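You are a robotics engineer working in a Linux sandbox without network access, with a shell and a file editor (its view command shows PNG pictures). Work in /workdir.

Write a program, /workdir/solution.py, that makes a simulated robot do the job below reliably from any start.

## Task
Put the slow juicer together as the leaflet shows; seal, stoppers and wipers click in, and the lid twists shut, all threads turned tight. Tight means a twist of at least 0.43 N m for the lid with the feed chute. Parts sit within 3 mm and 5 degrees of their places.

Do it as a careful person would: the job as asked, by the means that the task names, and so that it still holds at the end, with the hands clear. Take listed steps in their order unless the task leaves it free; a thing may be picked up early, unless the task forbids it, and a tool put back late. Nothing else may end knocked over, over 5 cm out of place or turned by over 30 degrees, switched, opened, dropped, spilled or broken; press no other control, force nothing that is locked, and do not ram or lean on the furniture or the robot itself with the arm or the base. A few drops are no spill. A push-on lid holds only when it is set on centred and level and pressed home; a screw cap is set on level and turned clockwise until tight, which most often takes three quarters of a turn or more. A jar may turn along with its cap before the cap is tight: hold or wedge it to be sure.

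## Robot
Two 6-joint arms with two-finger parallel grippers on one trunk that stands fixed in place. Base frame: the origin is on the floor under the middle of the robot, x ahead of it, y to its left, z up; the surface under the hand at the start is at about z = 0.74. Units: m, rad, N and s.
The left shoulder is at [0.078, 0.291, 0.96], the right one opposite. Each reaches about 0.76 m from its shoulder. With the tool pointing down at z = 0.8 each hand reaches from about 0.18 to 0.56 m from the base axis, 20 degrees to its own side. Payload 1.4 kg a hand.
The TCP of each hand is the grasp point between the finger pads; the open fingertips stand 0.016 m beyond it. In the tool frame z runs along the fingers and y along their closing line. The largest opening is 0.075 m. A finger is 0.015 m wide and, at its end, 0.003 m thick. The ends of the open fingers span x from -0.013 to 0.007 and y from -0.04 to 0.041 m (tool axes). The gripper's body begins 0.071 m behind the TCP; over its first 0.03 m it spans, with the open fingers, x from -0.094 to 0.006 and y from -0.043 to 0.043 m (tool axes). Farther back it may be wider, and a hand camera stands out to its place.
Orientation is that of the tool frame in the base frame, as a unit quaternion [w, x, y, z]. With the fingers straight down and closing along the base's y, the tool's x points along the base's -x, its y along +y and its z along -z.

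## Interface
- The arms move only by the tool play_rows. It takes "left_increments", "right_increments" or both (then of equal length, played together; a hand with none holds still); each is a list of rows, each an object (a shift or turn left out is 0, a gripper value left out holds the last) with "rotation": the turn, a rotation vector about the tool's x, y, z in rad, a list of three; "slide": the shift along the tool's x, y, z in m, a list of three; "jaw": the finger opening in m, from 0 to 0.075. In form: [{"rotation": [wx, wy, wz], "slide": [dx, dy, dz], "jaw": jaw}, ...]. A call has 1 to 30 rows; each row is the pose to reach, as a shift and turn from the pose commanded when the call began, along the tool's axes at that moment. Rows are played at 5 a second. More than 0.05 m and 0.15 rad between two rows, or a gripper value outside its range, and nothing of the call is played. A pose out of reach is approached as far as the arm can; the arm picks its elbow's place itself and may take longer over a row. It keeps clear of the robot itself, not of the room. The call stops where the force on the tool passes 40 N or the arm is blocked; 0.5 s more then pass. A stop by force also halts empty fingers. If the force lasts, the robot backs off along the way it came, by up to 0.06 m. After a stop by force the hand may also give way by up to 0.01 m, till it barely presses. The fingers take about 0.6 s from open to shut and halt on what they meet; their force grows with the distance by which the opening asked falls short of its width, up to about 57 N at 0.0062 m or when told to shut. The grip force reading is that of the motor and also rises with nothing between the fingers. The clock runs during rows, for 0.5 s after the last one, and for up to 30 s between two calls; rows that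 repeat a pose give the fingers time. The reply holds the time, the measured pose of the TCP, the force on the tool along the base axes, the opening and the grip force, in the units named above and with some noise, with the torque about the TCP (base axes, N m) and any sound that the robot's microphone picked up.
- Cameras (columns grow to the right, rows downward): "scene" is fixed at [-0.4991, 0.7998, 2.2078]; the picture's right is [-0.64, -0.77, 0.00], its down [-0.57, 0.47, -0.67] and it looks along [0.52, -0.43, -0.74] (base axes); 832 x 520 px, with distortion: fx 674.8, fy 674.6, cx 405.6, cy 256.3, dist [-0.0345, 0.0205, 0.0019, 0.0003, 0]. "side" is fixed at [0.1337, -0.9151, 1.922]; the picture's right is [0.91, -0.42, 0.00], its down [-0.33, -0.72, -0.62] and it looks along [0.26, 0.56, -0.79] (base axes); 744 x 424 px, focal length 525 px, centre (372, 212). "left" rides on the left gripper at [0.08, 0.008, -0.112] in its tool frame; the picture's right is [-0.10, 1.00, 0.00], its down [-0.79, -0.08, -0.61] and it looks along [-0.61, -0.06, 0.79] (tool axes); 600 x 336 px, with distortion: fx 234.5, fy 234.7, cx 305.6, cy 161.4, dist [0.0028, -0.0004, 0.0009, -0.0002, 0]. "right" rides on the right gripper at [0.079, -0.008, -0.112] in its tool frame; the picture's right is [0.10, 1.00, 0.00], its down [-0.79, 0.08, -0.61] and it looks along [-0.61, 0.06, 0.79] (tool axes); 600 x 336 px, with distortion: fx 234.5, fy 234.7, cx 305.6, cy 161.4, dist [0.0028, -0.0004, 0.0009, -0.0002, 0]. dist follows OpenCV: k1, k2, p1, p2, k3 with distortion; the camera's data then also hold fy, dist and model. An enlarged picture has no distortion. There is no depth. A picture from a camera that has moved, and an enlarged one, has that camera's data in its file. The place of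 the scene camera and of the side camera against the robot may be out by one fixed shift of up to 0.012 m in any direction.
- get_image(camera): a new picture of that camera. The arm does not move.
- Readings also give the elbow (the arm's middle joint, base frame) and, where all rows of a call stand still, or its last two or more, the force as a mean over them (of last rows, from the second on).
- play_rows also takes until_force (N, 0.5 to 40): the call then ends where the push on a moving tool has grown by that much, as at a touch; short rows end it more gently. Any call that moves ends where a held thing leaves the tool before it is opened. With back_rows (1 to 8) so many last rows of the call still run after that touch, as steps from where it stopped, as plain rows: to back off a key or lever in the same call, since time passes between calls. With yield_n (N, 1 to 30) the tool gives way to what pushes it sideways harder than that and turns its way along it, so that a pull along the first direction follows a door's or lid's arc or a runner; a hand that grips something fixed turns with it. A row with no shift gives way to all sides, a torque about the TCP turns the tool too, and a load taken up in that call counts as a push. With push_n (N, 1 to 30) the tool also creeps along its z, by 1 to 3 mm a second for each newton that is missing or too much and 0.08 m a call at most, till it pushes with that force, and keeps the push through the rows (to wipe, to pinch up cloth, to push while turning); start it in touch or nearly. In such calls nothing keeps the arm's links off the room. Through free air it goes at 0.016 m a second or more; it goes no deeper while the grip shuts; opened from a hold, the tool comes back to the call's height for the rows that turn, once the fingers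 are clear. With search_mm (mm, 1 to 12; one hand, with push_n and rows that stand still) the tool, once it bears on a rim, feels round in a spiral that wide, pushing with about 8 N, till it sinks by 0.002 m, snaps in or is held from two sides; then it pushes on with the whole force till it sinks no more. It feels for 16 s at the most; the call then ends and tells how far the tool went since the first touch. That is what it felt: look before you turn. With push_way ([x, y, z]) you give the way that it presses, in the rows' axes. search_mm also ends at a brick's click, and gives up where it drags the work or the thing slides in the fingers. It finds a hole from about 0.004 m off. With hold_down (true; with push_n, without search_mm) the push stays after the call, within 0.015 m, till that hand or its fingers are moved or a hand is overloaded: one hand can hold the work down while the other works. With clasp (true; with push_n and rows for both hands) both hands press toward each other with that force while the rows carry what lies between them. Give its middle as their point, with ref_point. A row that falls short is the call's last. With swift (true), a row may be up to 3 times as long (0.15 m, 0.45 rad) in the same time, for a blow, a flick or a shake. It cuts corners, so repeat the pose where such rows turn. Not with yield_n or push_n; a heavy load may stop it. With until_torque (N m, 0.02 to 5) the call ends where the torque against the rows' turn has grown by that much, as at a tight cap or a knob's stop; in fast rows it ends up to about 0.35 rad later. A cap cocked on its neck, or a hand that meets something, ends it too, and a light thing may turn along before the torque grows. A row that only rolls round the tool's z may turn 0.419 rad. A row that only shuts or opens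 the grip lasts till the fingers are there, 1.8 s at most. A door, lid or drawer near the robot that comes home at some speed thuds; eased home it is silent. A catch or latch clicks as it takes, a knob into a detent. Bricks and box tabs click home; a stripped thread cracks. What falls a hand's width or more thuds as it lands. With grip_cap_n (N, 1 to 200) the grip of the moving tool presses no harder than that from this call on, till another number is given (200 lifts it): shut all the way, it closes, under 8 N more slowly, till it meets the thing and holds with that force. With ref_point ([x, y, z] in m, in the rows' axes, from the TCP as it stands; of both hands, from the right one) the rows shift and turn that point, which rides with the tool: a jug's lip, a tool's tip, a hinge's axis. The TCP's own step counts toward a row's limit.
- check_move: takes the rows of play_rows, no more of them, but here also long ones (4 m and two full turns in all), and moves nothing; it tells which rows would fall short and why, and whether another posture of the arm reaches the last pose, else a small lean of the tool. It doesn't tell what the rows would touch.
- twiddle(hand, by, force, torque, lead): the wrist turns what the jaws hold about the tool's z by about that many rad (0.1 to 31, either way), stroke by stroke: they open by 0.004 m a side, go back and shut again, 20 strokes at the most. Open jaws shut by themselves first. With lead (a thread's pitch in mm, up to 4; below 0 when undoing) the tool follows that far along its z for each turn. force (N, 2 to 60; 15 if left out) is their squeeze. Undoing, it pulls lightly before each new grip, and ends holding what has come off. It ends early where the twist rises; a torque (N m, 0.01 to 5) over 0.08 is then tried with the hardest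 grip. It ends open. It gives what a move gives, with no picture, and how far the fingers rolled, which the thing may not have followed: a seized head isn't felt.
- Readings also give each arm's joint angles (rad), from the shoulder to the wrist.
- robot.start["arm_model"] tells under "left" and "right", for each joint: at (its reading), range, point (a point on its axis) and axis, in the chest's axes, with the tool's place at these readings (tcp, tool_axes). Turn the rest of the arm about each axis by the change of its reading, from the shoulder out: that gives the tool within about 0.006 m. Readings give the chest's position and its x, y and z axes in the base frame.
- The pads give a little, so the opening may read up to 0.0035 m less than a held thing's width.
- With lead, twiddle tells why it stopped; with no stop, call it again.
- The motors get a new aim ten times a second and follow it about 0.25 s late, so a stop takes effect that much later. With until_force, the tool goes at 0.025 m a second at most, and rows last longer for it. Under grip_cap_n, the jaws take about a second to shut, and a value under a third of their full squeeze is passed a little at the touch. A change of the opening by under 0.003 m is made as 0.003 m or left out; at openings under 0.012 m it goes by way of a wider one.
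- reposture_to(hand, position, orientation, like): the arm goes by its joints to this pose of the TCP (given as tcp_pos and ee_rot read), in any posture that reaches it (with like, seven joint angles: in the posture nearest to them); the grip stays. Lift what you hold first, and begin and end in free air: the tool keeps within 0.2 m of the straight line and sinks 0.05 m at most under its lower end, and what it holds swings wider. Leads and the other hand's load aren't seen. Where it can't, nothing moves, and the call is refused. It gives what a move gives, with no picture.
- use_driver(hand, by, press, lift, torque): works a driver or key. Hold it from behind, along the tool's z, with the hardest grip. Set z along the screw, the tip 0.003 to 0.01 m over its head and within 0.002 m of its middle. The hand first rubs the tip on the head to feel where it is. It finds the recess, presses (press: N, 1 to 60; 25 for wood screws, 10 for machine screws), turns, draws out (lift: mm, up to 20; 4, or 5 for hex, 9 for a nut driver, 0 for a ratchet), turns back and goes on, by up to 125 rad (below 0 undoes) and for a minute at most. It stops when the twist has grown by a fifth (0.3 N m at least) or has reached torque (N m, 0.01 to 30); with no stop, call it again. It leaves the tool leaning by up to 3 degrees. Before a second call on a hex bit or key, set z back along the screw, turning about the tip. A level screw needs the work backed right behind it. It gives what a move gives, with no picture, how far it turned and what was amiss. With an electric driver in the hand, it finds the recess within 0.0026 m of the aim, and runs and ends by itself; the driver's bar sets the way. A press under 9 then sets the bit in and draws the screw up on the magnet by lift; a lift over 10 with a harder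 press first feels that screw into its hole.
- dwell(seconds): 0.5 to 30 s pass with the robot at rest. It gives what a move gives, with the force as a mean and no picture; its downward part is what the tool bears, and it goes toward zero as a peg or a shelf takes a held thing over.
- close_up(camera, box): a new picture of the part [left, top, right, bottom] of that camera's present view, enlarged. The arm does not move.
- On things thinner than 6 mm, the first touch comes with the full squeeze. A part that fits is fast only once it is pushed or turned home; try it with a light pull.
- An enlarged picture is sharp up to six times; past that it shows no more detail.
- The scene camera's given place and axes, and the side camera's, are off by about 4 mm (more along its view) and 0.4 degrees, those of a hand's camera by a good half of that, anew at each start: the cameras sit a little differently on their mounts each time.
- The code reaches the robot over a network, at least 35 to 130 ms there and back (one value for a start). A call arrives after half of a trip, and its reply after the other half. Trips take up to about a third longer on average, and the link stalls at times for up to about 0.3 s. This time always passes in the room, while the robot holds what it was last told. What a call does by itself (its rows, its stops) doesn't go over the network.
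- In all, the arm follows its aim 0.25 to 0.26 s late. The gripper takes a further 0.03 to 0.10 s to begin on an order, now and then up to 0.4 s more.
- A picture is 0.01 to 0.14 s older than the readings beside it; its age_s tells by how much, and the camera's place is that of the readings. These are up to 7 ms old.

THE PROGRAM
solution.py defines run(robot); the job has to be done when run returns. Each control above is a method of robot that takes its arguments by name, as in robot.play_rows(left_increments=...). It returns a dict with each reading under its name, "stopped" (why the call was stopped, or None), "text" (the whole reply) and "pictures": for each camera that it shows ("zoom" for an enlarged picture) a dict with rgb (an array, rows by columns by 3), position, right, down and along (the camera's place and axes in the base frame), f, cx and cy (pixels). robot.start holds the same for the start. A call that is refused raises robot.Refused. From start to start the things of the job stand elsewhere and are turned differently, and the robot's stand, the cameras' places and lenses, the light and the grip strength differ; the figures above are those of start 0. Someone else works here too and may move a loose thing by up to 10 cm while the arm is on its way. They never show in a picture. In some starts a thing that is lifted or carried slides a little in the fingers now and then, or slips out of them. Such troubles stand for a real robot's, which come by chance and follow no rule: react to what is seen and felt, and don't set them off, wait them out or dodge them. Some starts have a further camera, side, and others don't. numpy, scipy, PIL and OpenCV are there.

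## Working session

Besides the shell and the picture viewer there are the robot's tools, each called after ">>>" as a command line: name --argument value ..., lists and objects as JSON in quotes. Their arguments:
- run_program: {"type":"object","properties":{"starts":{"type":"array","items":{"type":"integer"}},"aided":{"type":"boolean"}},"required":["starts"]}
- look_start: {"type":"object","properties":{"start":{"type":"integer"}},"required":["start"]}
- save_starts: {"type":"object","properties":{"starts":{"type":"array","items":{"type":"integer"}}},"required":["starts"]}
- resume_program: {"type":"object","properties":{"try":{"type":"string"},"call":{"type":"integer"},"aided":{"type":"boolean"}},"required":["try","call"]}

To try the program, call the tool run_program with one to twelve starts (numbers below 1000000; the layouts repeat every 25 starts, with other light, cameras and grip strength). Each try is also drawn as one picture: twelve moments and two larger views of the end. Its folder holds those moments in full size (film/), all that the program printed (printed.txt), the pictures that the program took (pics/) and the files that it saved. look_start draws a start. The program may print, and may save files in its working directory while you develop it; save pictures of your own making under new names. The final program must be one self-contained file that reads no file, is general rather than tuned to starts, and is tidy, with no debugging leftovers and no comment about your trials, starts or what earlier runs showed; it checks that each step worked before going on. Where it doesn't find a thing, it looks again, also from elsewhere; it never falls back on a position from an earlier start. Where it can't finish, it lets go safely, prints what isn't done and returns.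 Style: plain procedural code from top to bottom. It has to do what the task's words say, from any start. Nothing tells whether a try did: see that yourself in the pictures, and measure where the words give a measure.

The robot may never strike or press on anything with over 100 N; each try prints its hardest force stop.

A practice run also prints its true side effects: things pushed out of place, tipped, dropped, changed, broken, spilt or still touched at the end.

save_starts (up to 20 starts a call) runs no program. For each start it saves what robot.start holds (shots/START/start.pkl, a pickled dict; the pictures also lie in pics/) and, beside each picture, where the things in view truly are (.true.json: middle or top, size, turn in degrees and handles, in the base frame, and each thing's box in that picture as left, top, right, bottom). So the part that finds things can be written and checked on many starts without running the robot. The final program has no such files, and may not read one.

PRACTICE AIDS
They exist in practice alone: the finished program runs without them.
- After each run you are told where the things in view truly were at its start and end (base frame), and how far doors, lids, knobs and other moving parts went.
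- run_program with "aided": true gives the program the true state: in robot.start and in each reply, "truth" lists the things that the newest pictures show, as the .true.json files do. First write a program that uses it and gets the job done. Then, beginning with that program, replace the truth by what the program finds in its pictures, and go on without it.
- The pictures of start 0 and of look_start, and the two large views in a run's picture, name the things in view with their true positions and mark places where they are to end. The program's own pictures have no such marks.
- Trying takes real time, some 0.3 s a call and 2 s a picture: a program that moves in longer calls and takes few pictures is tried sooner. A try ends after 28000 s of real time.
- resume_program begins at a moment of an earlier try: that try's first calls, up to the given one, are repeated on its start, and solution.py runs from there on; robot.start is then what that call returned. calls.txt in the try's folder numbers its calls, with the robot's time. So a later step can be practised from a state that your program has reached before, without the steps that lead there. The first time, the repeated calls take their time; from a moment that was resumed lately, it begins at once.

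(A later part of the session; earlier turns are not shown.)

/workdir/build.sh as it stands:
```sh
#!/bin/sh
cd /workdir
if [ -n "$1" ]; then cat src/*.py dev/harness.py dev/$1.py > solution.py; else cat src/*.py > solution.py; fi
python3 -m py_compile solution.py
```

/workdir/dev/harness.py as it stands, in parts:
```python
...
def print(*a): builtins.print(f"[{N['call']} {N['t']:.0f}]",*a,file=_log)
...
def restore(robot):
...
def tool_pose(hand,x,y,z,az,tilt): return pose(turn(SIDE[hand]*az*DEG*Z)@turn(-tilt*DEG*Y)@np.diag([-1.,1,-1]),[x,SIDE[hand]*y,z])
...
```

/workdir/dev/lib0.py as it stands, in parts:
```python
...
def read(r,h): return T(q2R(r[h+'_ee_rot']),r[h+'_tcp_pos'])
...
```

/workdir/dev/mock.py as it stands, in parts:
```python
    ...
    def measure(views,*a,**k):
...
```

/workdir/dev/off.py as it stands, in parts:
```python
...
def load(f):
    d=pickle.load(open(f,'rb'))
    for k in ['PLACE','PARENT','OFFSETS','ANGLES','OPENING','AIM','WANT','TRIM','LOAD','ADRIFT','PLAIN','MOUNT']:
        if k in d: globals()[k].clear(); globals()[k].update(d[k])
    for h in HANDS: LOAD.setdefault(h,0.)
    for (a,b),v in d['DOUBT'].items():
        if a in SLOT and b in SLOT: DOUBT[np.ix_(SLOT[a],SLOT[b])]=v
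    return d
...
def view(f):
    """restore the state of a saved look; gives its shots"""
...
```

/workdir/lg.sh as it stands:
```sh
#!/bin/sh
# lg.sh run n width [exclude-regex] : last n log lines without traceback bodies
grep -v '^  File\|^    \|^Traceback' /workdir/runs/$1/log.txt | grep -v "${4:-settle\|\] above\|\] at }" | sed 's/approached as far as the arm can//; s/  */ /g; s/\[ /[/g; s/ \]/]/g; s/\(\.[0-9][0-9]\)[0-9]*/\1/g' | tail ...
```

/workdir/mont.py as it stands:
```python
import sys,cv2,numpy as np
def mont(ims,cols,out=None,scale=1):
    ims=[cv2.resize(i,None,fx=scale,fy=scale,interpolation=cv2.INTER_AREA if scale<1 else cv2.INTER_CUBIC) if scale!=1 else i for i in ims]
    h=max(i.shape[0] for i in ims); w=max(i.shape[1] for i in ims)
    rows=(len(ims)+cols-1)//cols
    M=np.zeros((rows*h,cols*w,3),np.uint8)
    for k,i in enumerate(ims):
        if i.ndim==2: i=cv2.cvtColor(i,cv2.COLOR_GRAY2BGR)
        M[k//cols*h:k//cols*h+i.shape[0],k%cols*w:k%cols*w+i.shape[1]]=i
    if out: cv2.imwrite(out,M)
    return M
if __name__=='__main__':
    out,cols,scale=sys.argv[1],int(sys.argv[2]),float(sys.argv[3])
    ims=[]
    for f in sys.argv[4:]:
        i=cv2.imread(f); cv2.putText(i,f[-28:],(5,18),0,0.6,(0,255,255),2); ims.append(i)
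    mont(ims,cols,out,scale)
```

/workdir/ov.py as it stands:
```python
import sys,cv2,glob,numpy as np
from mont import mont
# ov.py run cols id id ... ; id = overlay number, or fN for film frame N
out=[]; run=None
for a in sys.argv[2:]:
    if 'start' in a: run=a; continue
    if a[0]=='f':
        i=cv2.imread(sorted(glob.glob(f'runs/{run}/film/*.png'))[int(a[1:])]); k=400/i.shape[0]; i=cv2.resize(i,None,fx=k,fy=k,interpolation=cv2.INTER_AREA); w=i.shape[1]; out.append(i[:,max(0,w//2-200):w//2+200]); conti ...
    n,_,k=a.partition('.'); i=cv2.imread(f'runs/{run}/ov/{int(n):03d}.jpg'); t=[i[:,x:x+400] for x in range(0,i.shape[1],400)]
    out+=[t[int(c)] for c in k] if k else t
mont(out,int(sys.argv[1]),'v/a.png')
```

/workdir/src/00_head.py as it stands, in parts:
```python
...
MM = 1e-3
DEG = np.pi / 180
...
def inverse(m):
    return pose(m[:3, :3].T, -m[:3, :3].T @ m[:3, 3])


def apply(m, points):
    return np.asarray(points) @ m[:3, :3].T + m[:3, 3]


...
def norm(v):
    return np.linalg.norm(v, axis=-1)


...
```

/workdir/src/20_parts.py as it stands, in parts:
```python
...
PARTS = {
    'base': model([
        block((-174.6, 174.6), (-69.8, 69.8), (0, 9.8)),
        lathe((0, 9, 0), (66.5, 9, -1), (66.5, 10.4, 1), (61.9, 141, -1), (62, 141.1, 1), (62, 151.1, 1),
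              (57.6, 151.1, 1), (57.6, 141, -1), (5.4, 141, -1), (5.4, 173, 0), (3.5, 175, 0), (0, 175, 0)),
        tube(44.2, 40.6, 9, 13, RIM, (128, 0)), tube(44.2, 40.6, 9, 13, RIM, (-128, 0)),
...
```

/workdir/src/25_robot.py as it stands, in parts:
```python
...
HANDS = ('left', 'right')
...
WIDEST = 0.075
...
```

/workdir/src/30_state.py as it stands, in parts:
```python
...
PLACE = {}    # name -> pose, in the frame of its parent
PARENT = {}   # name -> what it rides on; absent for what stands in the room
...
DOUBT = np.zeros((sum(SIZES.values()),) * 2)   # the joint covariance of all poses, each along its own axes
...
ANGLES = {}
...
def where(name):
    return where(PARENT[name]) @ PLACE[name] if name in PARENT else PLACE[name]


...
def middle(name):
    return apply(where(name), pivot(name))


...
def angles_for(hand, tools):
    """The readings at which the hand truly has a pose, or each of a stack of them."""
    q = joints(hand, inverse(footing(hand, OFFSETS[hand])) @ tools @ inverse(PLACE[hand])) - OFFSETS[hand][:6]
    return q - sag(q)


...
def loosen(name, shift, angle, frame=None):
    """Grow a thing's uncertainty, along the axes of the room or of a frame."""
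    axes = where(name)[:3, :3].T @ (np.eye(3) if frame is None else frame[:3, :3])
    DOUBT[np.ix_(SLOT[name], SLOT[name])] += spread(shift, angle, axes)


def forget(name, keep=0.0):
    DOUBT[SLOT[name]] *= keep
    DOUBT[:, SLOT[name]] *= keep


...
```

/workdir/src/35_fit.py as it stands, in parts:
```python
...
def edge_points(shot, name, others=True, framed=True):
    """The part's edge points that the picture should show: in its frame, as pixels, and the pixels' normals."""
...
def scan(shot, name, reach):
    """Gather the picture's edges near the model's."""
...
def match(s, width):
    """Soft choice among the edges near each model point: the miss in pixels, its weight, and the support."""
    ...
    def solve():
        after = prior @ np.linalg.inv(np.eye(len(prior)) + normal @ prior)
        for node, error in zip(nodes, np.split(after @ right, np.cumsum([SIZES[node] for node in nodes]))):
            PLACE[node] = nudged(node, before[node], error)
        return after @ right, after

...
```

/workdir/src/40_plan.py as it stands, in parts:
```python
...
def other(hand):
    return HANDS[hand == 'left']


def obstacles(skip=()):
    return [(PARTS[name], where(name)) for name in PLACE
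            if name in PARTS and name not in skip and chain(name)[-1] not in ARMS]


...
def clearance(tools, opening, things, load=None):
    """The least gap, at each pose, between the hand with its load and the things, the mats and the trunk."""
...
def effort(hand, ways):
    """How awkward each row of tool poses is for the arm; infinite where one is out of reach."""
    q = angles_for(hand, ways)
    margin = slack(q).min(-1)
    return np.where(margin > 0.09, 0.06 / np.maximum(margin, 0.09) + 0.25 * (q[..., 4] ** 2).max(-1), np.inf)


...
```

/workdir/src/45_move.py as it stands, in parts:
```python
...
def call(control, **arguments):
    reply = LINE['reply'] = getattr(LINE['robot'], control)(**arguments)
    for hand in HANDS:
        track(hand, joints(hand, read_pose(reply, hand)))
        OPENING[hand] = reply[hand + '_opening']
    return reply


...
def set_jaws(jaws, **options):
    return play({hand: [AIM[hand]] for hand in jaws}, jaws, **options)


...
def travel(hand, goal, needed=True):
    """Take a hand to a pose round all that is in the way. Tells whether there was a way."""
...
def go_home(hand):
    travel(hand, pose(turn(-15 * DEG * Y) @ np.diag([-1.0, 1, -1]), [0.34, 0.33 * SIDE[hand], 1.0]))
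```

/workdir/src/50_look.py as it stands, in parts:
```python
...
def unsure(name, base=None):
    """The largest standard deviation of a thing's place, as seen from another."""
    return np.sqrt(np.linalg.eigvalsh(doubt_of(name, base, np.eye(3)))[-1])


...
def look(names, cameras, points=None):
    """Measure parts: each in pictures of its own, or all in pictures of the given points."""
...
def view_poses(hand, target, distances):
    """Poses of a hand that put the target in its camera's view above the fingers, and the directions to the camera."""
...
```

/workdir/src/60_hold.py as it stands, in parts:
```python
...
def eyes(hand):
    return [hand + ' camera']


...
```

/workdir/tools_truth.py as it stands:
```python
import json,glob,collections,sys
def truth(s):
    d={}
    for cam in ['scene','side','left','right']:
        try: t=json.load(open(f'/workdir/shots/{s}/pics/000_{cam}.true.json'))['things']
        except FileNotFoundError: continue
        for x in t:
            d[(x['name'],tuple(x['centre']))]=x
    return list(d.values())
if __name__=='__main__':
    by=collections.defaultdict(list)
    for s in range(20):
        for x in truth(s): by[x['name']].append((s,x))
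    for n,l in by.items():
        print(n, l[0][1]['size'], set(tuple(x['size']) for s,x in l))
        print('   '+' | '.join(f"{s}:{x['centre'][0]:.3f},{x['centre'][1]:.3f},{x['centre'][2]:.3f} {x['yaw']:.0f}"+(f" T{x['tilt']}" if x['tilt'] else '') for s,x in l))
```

View /workdir/v/a.png

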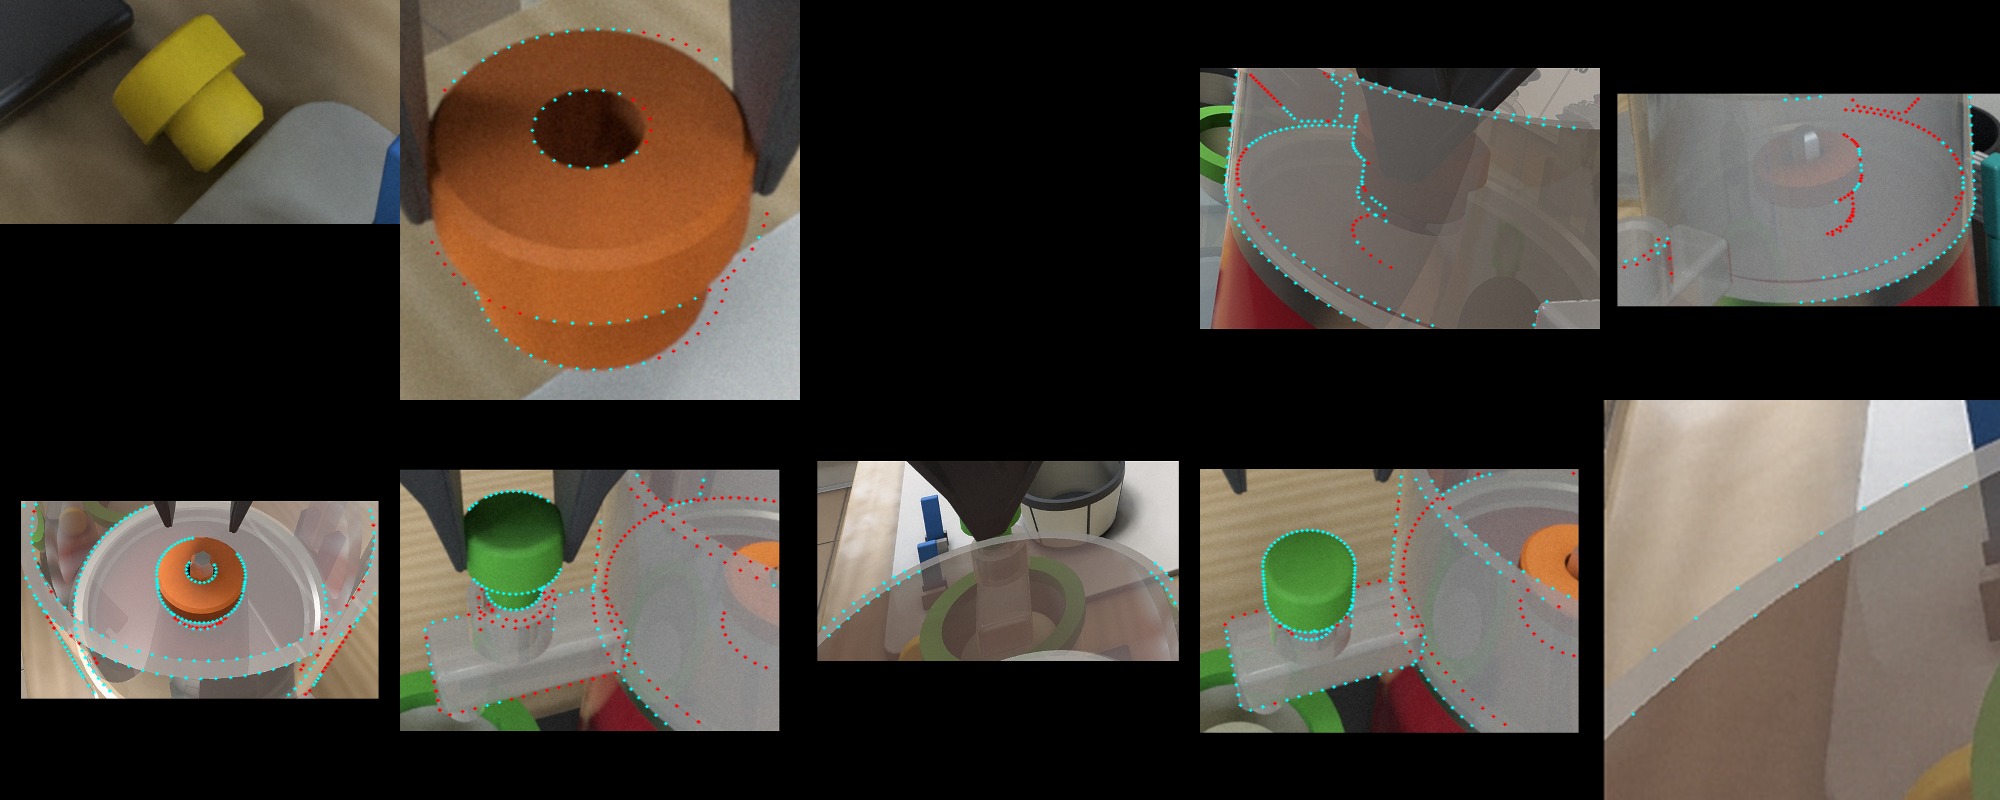

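```bash
cd /workdir
cat > dev/shape3.py <<'E'
"""shape3.py part runs... : refine a part's dimensions from saved views (linear, per-view free pose)"""
exec(open('/workdir/dev/off.py').read())
name=sys.argv[1]; part=PARTS[name]; files=[f for r in sys.argv[2:] for f in sorted(glob.glob(f'/workdir/runs/{r}*/views/*.pkl'))]
keys={}
def key(k): return keys.setdefault(k,len(keys))
def basis(points):
    rows=[]
    for i,s in enumerate(part['solids']):
        if 'rz' in s:
            p=points-s['at']; r=np.hypot(p[:,0],p[:,1]); rad=np.c_[p[:,:2]/(r[:,None]+1e-12),0*r]; done=np.zeros(len(p),bool)
            for a,b in zip(s['rz'],np.roll(s['rz'],-1,0)):
                d=b-a; t=np.clip(((np.c_[r,p[:,2]]-a)@d)/(d@d),0,1); on=(norm(np.c_[r,p[:,2]]-a-t[:,None]*d)<2e-6)&~done; done|=on
                for n in np.flatnonzero(on):
                    for c,w in((a,1-t[n]),(b,t[n])):
                        if w>1e-3: rows+=[(n,key((i,'r',round(c[0]/MM,2))),w*rad[n]),(n,key((i,'z',round(c[1]/MM,2))),w*Z)]
                    if norm(s['at'])>0: rows+=[(n,key((i,'ax',s['at'][0]/MM)),X),(n,key((i,'ay',s['at'][1]/MM)),Y)]
        else:
            d=points@s['planes'][:,:3].T+s['planes'][:,3]
            for n in np.flatnonzero(np.abs(d.max(1))<2e-6):
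                for k in np.flatnonzero(np.abs(d[n])<2e-6):
                    nrm=s['planes'][k,:3]; ax=np.argmax(np.abs(nrm))
                    if abs(nrm[ax])>0.999: rows.append((n,key((i,'xyz'[ax],round(points[n,ax]/MM,2))),np.eye(3)[ax]))
    B=np.zeros((len(points),3,120))
    for n,k,v in rows: B[n,:,k]+=v
    return B
V=[]
for f in files:
    d=pickle.load(open(f,'rb'))
    if name not in d['support'] or (d['support'][name] or 0)<0.3: continue
    if d['state']['PARENT'].get(name) in HANDS and name in('seal','sieve'): continue
    for sh in view(f)[0]:
        if name not in sh['names']: continue
        s=scan(sh,name,3.5*MM)
        if not s or len(s['points'])<40 or match(s,0.5*MM)[3].mean()<0.3: continue
        m=where(name); cam=where(sh['camera']); world=apply(m,s['points']); p=apply(inverse(cam),world)
        pulls=(np.c_[s['normals'],-(s['normals']*p[:,:2]).sum(1)/p[:,2]]*sh['f']/p[:,2:])@cam[:3,:3].T@m[:3,:3]
        Jp=np.c_[pulls,np.cross(s['points']-part['middle'],pulls)]; Js=np.einsum('ni,nik->nk',pulls,basis(s['points']))
        V.append(dict(Jp=Jp,Js=Js,o=s['offsets'],st=s['strengths'],sc=s['scale'],x=np.zeros(6),f=f))
n=len(keys); th=np.zeros(n); P0=np.diag(1/np.r_[[1.0*MM]*3,[0.5*DEG]*3]**2)
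for width in (1.2,1.2,1,1,.8,.8,.6,.6,.45,.45,.3,.3,.3,.25,.25,.25):
    H=np.eye(n)/(1.0*MM)**2; g=-H@th; st=[]; sup=np.zeros(n); cnt=np.zeros(n)
    for v in V:
        Js=v['Js'][:,:n]; gap=v['o']-(v['Jp']@v['x']+Js@th)[:,None]; l=v['st']*np.exp(-.5*gap**2/max((width*MM*v['sc'])**2,.64)); t=l.sum(1)
        miss=(l*gap).sum(1)/(t+1e-9); w=t/(t+.2)/((.25+(.2*MM*v['sc'])**2)*max(1,len(t)/40))
        A=(v['Jp'].T*w)@v['Jp']+P0; Bm=(v['Jp'].T*w)@Js; a=v['Jp'].T@(w*miss)-P0@v['x']; Ai=np.linalg.inv(A)
        H+=(Js.T*w)@Js-Bm.T@Ai@Bm; g+=Js.T@(w*miss)-Bm.T@Ai@a; st.append((Ai,Bm,a)); on=np.abs(Js)>0.3*v['sc']; sup+=on.T@l.max(1); cnt+=on.sum(0)
    d=np.linalg.solve(H,g); th+=d
    for v,(Ai,Bm,a) in zip(V,st): v['x']+=Ai@(a-Bm@d)
sd=np.sqrt(np.diag(np.linalg.inv(H)))/MM
print(name,len(V),'views; mean pose shift',np.mean([v['x'][:3] for v in V],0)/MM)
for i in range(len(part['solids'])):
    l=[f"{k[1]}{k[2]:g}>{k[2]+th[j]/MM:.1f}"+('?' if sd[j]>0.3 else '')+f"({sup[j]/(cnt[j]+1e-9)*10:.0f})" for k,j in sorted(keys.items()) if k[0]==i and sd[j]<0.7]
    if l: print(' ',i,' '.join(l))
E
for p in base drum; do python3 dev/shape3.py $p 025 026 027; done
```

```text
base 9 views; mean pose shift [ 0.   -0.04  0.03]
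  0 y-69.8>-69.5?(9)
  1 r5.4>5.3(2) r57.6>57.7(4) r61.9>62.0(6) r62>62.0(5) r66.5>66.5?(7) z141.1>141.0?(7) z151.1>151.0?(4) z173>173.7?(4) z175>175.4?(6)
  3 ay0>0.7?(5) r40.6>39.5?(6) r44.2>44.5?(4)
  7 x12.6>12.6?(6)
  8 y-67.2>-67.4?(5)
drum 34 views; mean pose shift [ 0.05 -0.09  0.06]
  0 r16.9>16.9(3) r57>57.8(2) r60>59.9(5) r64>64.0(6) z0>0.0(2) z10.3>10.5(6) z15>15.1(5) z76>76.1(6)
  1 x-6>-5.8(4) x6>6.1(5) y64>64.3(4) y76>75.8(7) z12.3>12.3?(5) z49.7>49.6?(6)
  2 x64>63.8(4) x120>119.0?(4) y-13>-12.8(4) y13>12.8(3) z15>14.8(4) z31>31.1(4)
  3 x-120>-119.7(3) x-64>-64.2(4) y-10.5>-10.4(4) y10.5>10.4(5) z15>15.2(5) z31>30.7(4)
  4 ax94.5>95.9(3) ay0>-0.0(3) r10.3>10.2(4) r13>13.2(2) z45>45.6(3)
  5 ax-94.5>-95.1(3) ay0>0.4(3) r8>8.6(2) r10.5>11.1(3) z45>45.7(3)
```

```bash
cd /workdir && cat >> dev/harness.py <<'E'
def calib_views(names,count,dist=(0.2,0.26,0.32)):
    rng=np.random.default_rng(1)
    for h in HANDS:
        travel(other(h),tool_pose(other(h),0.3,0.45,1.0,20,10)); seen=[]
        for k in range(count):
            n=names[k%len(names)]; tools,ways=view_poses(h,middle(n)+0.02*Z*(n=='base'),dist); q=angles_for(h,tools)
            c=np.minimum(effort(h,tools[:,None]),np.inf)*0.1+0.03*norm(q-ANGLES[h])+rng.random(len(q))*0.1+((tools@PLACE[h+' camera'])[:,0,3]<0.13)*9
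            if seen: c-=np.min([norm(ways-w) for w in seen],0)
            for i in np.argsort(c)[:200]:
                if clearance([tools[i]],WIDEST,obstacles()).min()>0.019 and travel(h,tools[i],False): break
            seen.append(ways[i]); call('dwell',seconds=0.5); loosen(h,0.5,0.15)
            look(names,eyes(h))
        go_home(h)
E
cat > dev/m5.py <<'E'
@guard
def run(robot):
    restore(robot); set_jaws(dict.fromkeys(HANDS,0.075)); calib_views(['base','drum'],12)
E
./build.sh m5
```

```text
(no output)
```

>>> resume_program --try "026_start1" --call 302

```text
start 1: the program ran to its end; ended at 620 s after 140 calls; force stops 0; side effects: none; picture: runs/028_start1/film.png
truly, at the start (base frame, m): juicer motor base middle [0.465, 0.019, 0.827], turned -22.0 degrees; juice beaker middle [0.392, -0.248, 0.795], turned -120.0 degrees; foam sieve middle [0.323, -0.373, 0.762], turned -89.0 degrees; pulp cup middle [0.428, -0.357, 0.8], turned -89.0 degrees; cleaning brush middle [0.255, -0.287, 0.765], turned 1.0 degrees; juicing drum middle [0.582, 0.387, 0.786], turned 74.0 degrees; wiper frame middle [0.38, 0.455, 0.77], turned -90.0 degrees; steel strainer middle [0.364, 0.305, 0.777], turned 100.0 degrees; auger middle [0.633, -0.508, 0.771], turned 25.0 degrees; feed funnel middle [0.647, -0.381, 0.763], turned 7.0 degrees; food pusher middle [0.313, -0.498, 0.797], turned 19.0 degrees; shaft seal middle [0.269, 0.509, 0.76], turned 106.0 degrees; juice stopper middle [0.416, 0.205, 0.753], turned -170.0 degrees; pulp stopper middle [0.252, 0.201, 0.754], turned 68.0 degrees; silicone wiper middle [0.257, 0.31, 0.775], turned -90.0 degrees; silicone wiper middle [0.257, 0.255, 0.775], turned -90.0 degrees
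truly, at the end (base frame, m): juicer motor base middle [0.305, -0.011, 0.827], turned -93.0 degrees; juice beaker middle [0.307, 0.117, 0.797], turned -50.0 degrees; foam sieve middle [0.305, 0.117, 0.839], turned 91.0 degrees; pulp cup middle [0.296, -0.138, 0.802], turned -46.0 degrees; cleaning brush middle [0.251, -0.085, 0.813], turned 157.0 degrees; juicing drum middle [0.308, -0.011, 0.918], turned -93.0 degrees; wiper frame middle [0.38, 0.455, 0.77], turned -90.0 degrees; steel strainer middle [0.364, 0.305, 0.777], turned 101.0 degrees; auger middle [0.632, -0.508, 0.771], turned 25.0 degrees; feed funnel middle [0.647, -0.381, 0.763], turned 7.0 degrees; food pusher middle [0.313, -0.499, 0.797], turned 19.0 degrees; shaft seal middle [0.269, 0.509, 0.76], turned 106.0 degrees; juice stopper middle [0.416, 0.205, 0.753], turned -170.0 degrees; pulp stopper middle [0.252, 0.201, 0.754], turned 68.0 degrees; lid with the feed chute middle [0.567, -0.23, 0.785], turned 94.0 degrees; white draining board middle [0.427, -0.352, 0.749], turned -89.0 degrees
```

```bash
cd /workdir && ./lg.sh 028_start1 4 190; for p in base drum; do python3 dev/shape3.py $p 025 026 027 028; done; python3 ov.py 5 028_start1 62 64 66 69 74 76 79 82 68 83
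```

```text
[427 601] ov82 ri,ri base:0.42[-0. -0. 0.] drum:0.51[0. -0. 0.]
[434 609] ov83 ri,ri base:0.46[-0. -0. -0.] drum:0.69[-0. -0. -0.]
[440 615] ov84 ri,ri base:0.54[-0. -0. 0.] drum:0.52[-0. -0. 0.1]
[442 620] END real 130 cpu 9
base 26 views; mean pose shift [-0.07  0.04 -0.13]
  0 x-174.6>-174.6(7) x174.6>173.6?(6) y-69.8>-69.5(7) y69.8>69.9(7) z0>0.0?(8) z9.8>9.7?(6)
  1 r3.5>5.7?(5) r5.4>5.7(3) r57.6>57.6(4) r61.9>62.1(5) r62>62.0(4) r66.5>66.3(6) z10.4>11.8?(5) z141.1>141.2(7) z151.1>151.1(4) z173>172.2?(3) z175>174.1?(5)
  2 ax128>128.2?(3) ay0>0.4(3) r40.6>41.8(3) r44.2>43.6(3) z13>11.5?(4)
  3 ax-128>-128.1(3) ay0>-0.1(4) r40.6>38.6(4) r44.2>43.5(3) z13>11.6?(4)
  4 ax76>75.8(5) ay-52>-51.9(4) r6.5>7.3?(4) r10.5>10.2(4) z40>40.9?(5)
  5 x6.8>6.8(5) x12.6>12.8(5) y66.3>66.4(4) y75.8>75.6(5) z141>141.6?(1) z167>166.9(6)
  6 x-12.6>-12.7(6) x-6.8>-6.9(5) y66.3>66.1(4) y75.8>75.6(7) z141>141.2?(3) z167>166.9(5)
  7 x-12.6>-12.4(5) x12.6>12.8?(4) y66.3>66.3(2) y75.8>75.4(6) z102>102.0(6) z141>139.7?(2)
  8 y-67.2>-67.1(4) y-64>-63.2?(5)
drum 54 views; mean pose shift [ 0.05 -0.1   0.03]
  0 r16.9>16.9(4) r57>57.8(2) r60>59.9(5) r64>64.0(6) z0>0.0(3) z10.3>10.5(6) z15>15.1(5) z76>76.1(6)
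  1 x-6>-5.9(4) x6>5.9(4) y64>64.0(3) y76>75.8(6) z12.3>12.2(3) z49.7>49.7(4)
  2 x64>63.9(4) x120>119.3(5) y-13>-12.8(4) y13>12.7(3) z15>14.7(4) z31>31.2(4)
  3 x-120>-119.6(4) x-64>-64.3(4) y-10.5>-10.3(4) y10.5>10.4(4) z15>15.0(4) z31>30.8(4)
  4 ax94.5>95.9(3) ay0>0.0(3) r10.3>10.3(4) r13>13.2(2) z45>45.6(3)
  5 ax-94.5>-95.6(3) ay0>0.2(3) r8>7.9(3) r10.5>11.0(3) z45>45.6(3)
```

View /workdir/v/a.png

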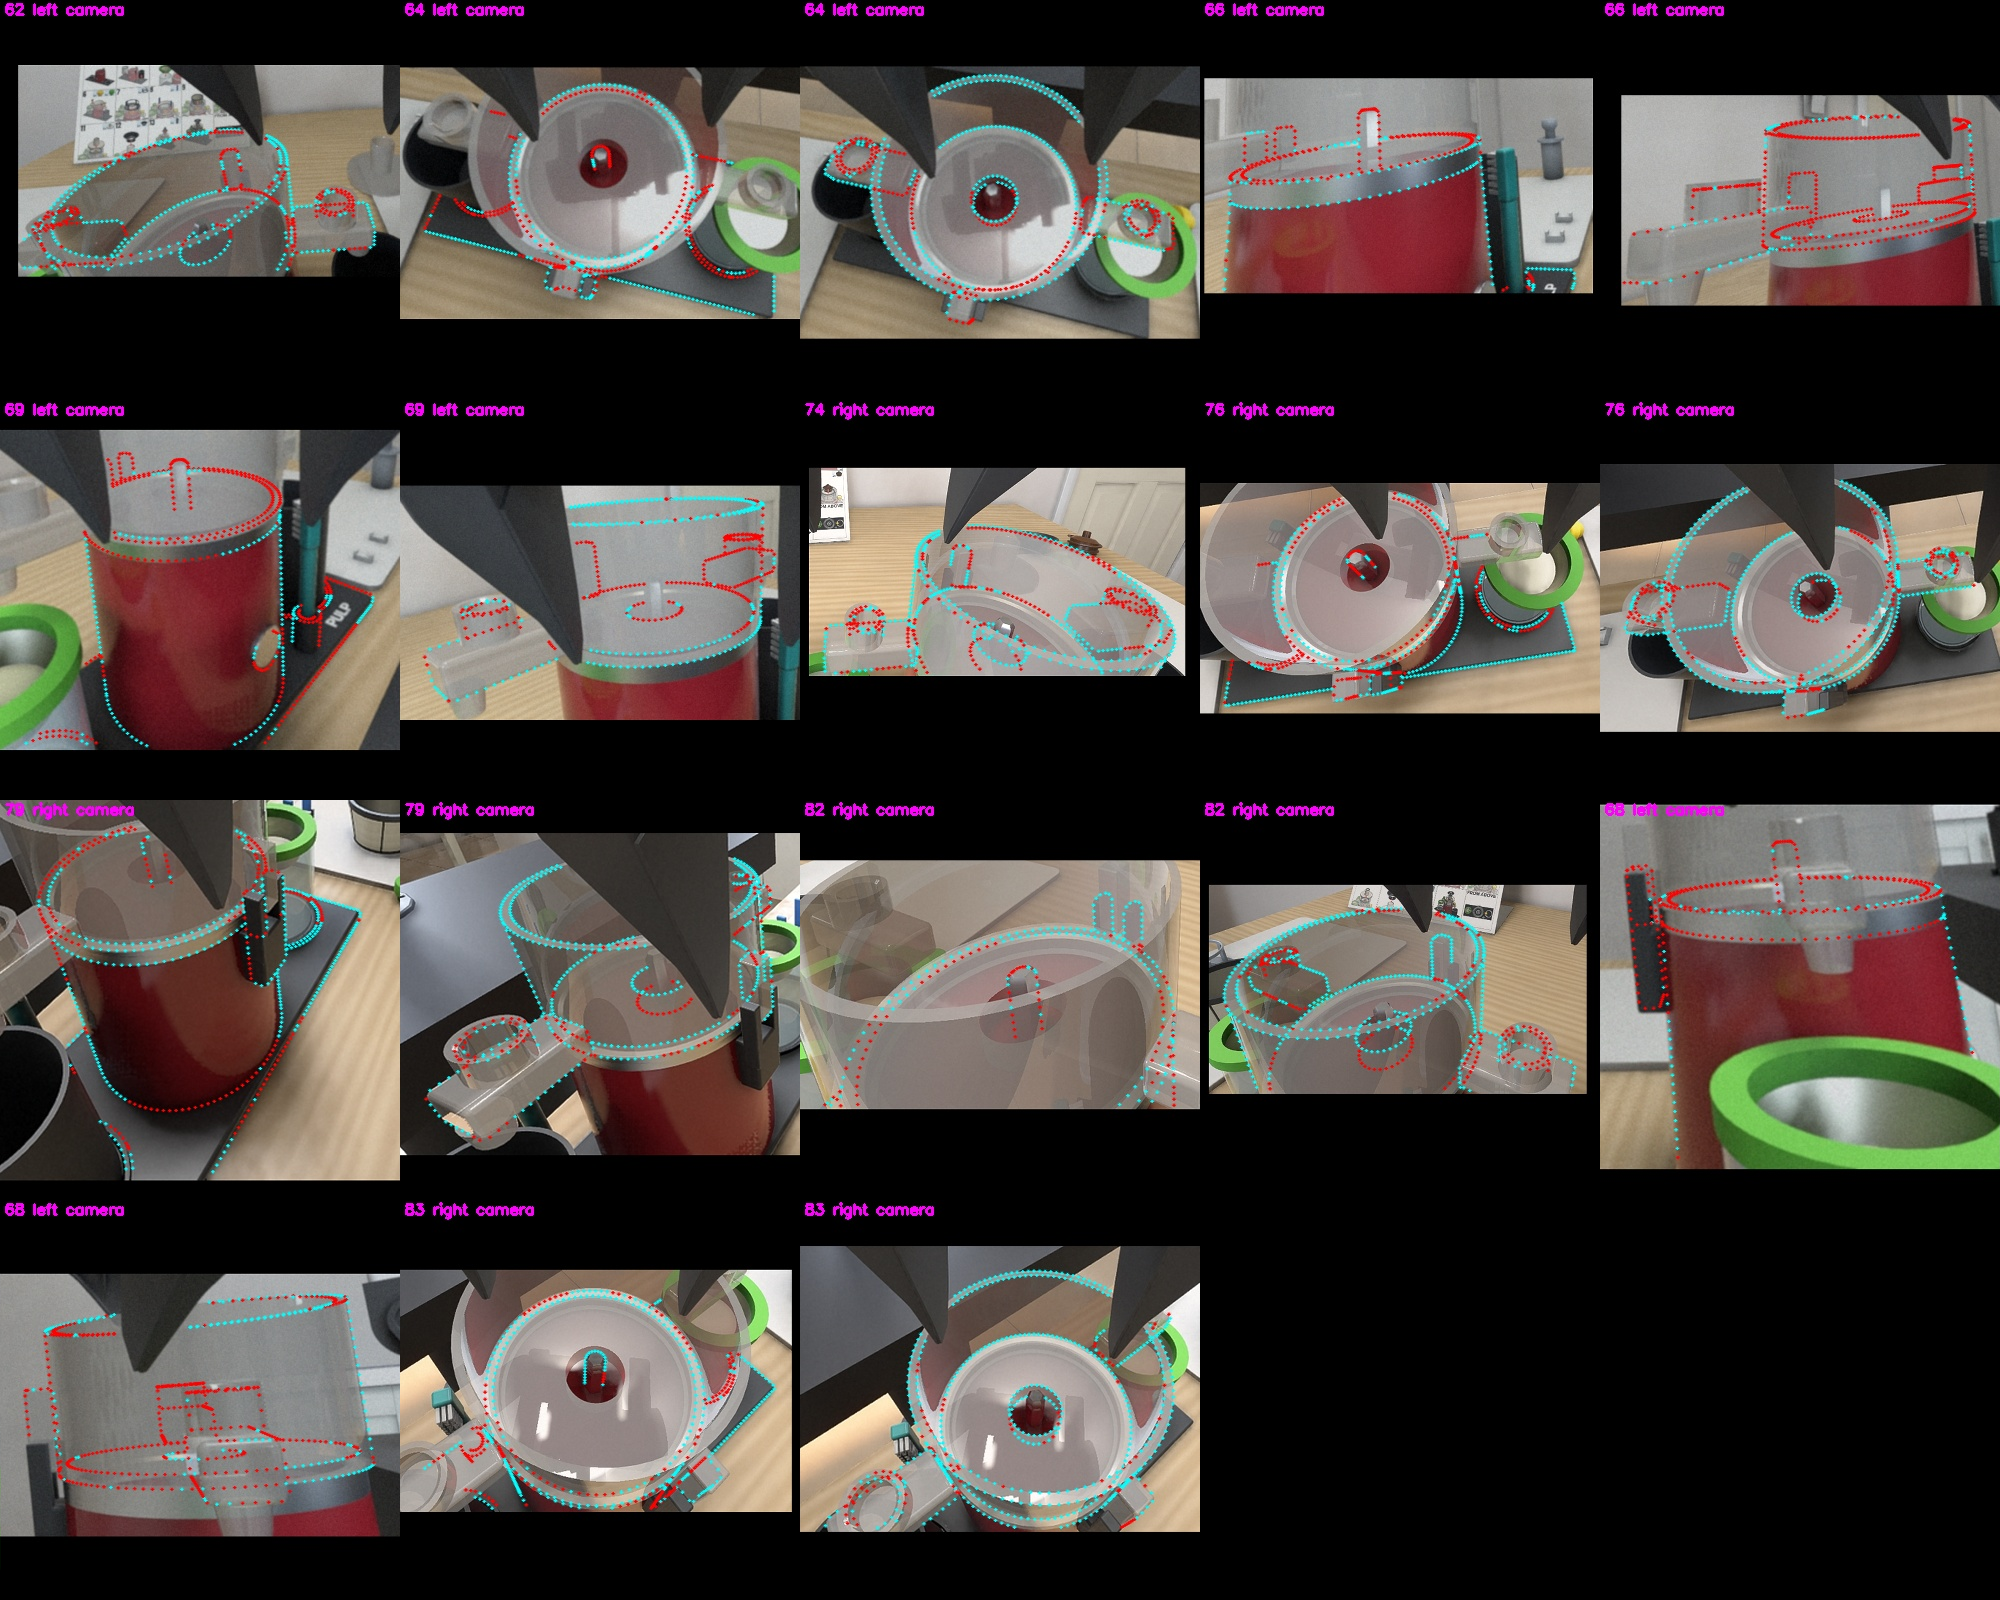

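```bash
cd /workdir && cat > dev/joint.py <<'E'
"""joint.py run names : relative poses of resting parts from saved views, camera pose free"""
exec(open('/workdir/dev/off.py').read())
names=sys.argv[2].split(','); files=sorted(glob.glob(f'/workdir/runs/{sys.argv[1]}*/views/*.pkl')); keep=None
for rep in range(2):
  for k,f in enumerate(files):
    shs,_=view(f)
    if keep: PLACE.update(keep)
    if k==0:
        DOUBT[:]=0
        for n in names[1:]: loosen(n,2,1)
    h=PARENT[shs[0]['camera']]; forget(h); loosen(h,1.2,0.4)
    vs=[(s,n) for s in shs for n in names if len(edge_points(s,n)[0])>40]
    measure(vs); keep={n:PLACE[n] for n in names}
  for n in names[1:]: m=inverse(where(names[0]))@where(n); print(n,m[:3,3]/MM,m[:2,2]/DEG,round(unsure(n,names[0])/MM,2))
E
python3 dev/joint.py 028 base,drum,cup,beaker,sieve,brush; for p in cup beaker sieve; do python3 dev/shape3.py $p 025 026; done
```

```text
drum [ -0.66  -0.22 141.02] [ 0.08 -0.03] 0.03
cup [126.43  -1.28  15.09] [0.6  0.13] 0.08
beaker [-127.94   -1.02   13.  ] [-0.08 -0.49] 0.13
sieve [-127.15   -2.84   86.61] [0.09 0.13] 0.06
brush [ 75.57 -52.74  11.49] [0.37 0.55] 0.11
drum [ -0.64  -0.24 141.05] [ 0.03 -0.02] 0.03
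cup [127.86  -0.23  16.01] [ 0.42 -0.56] 0.11
beaker [-127.94   -1.     13.14] [-0.14 -0.53] 0.13
sieve [-127.14   -2.84   86.55] [0.05 0.14] 0.06
brush [ 75.76 -52.69  11.68] [0.22 0.55] 0.11
cup 0 views; mean pose shift nan
beaker 26 views; mean pose shift [ 0.02  0.04 -0.  ]
  0 r35.4>35.3(7) r37.9>37.9(6) z0>-0.3?(5) z94.6>94.9(5)
sieve 7 views; mean pose shift [ 0.01 -0.   -0.02]
  0 r24.8>25.0(9) r26.5>26.4?(6) r30.9>30.9(9) r41>41.0(9) z0>0.1?(6) z2.8>2.7?(8) z19.9>19.8?(9) z28.8>28.7?(9)
numpy/_core/fromnumeric.py:3860: RuntimeWarning: Mean of empty slice.
  return _methods._mean(a, axis=axis, dtype=dtype,
numpy/_core/_methods.py:144: RuntimeWarning: invalid value encountered in scalar divide
  ret = ret.dtype.type(ret / rcount)
```

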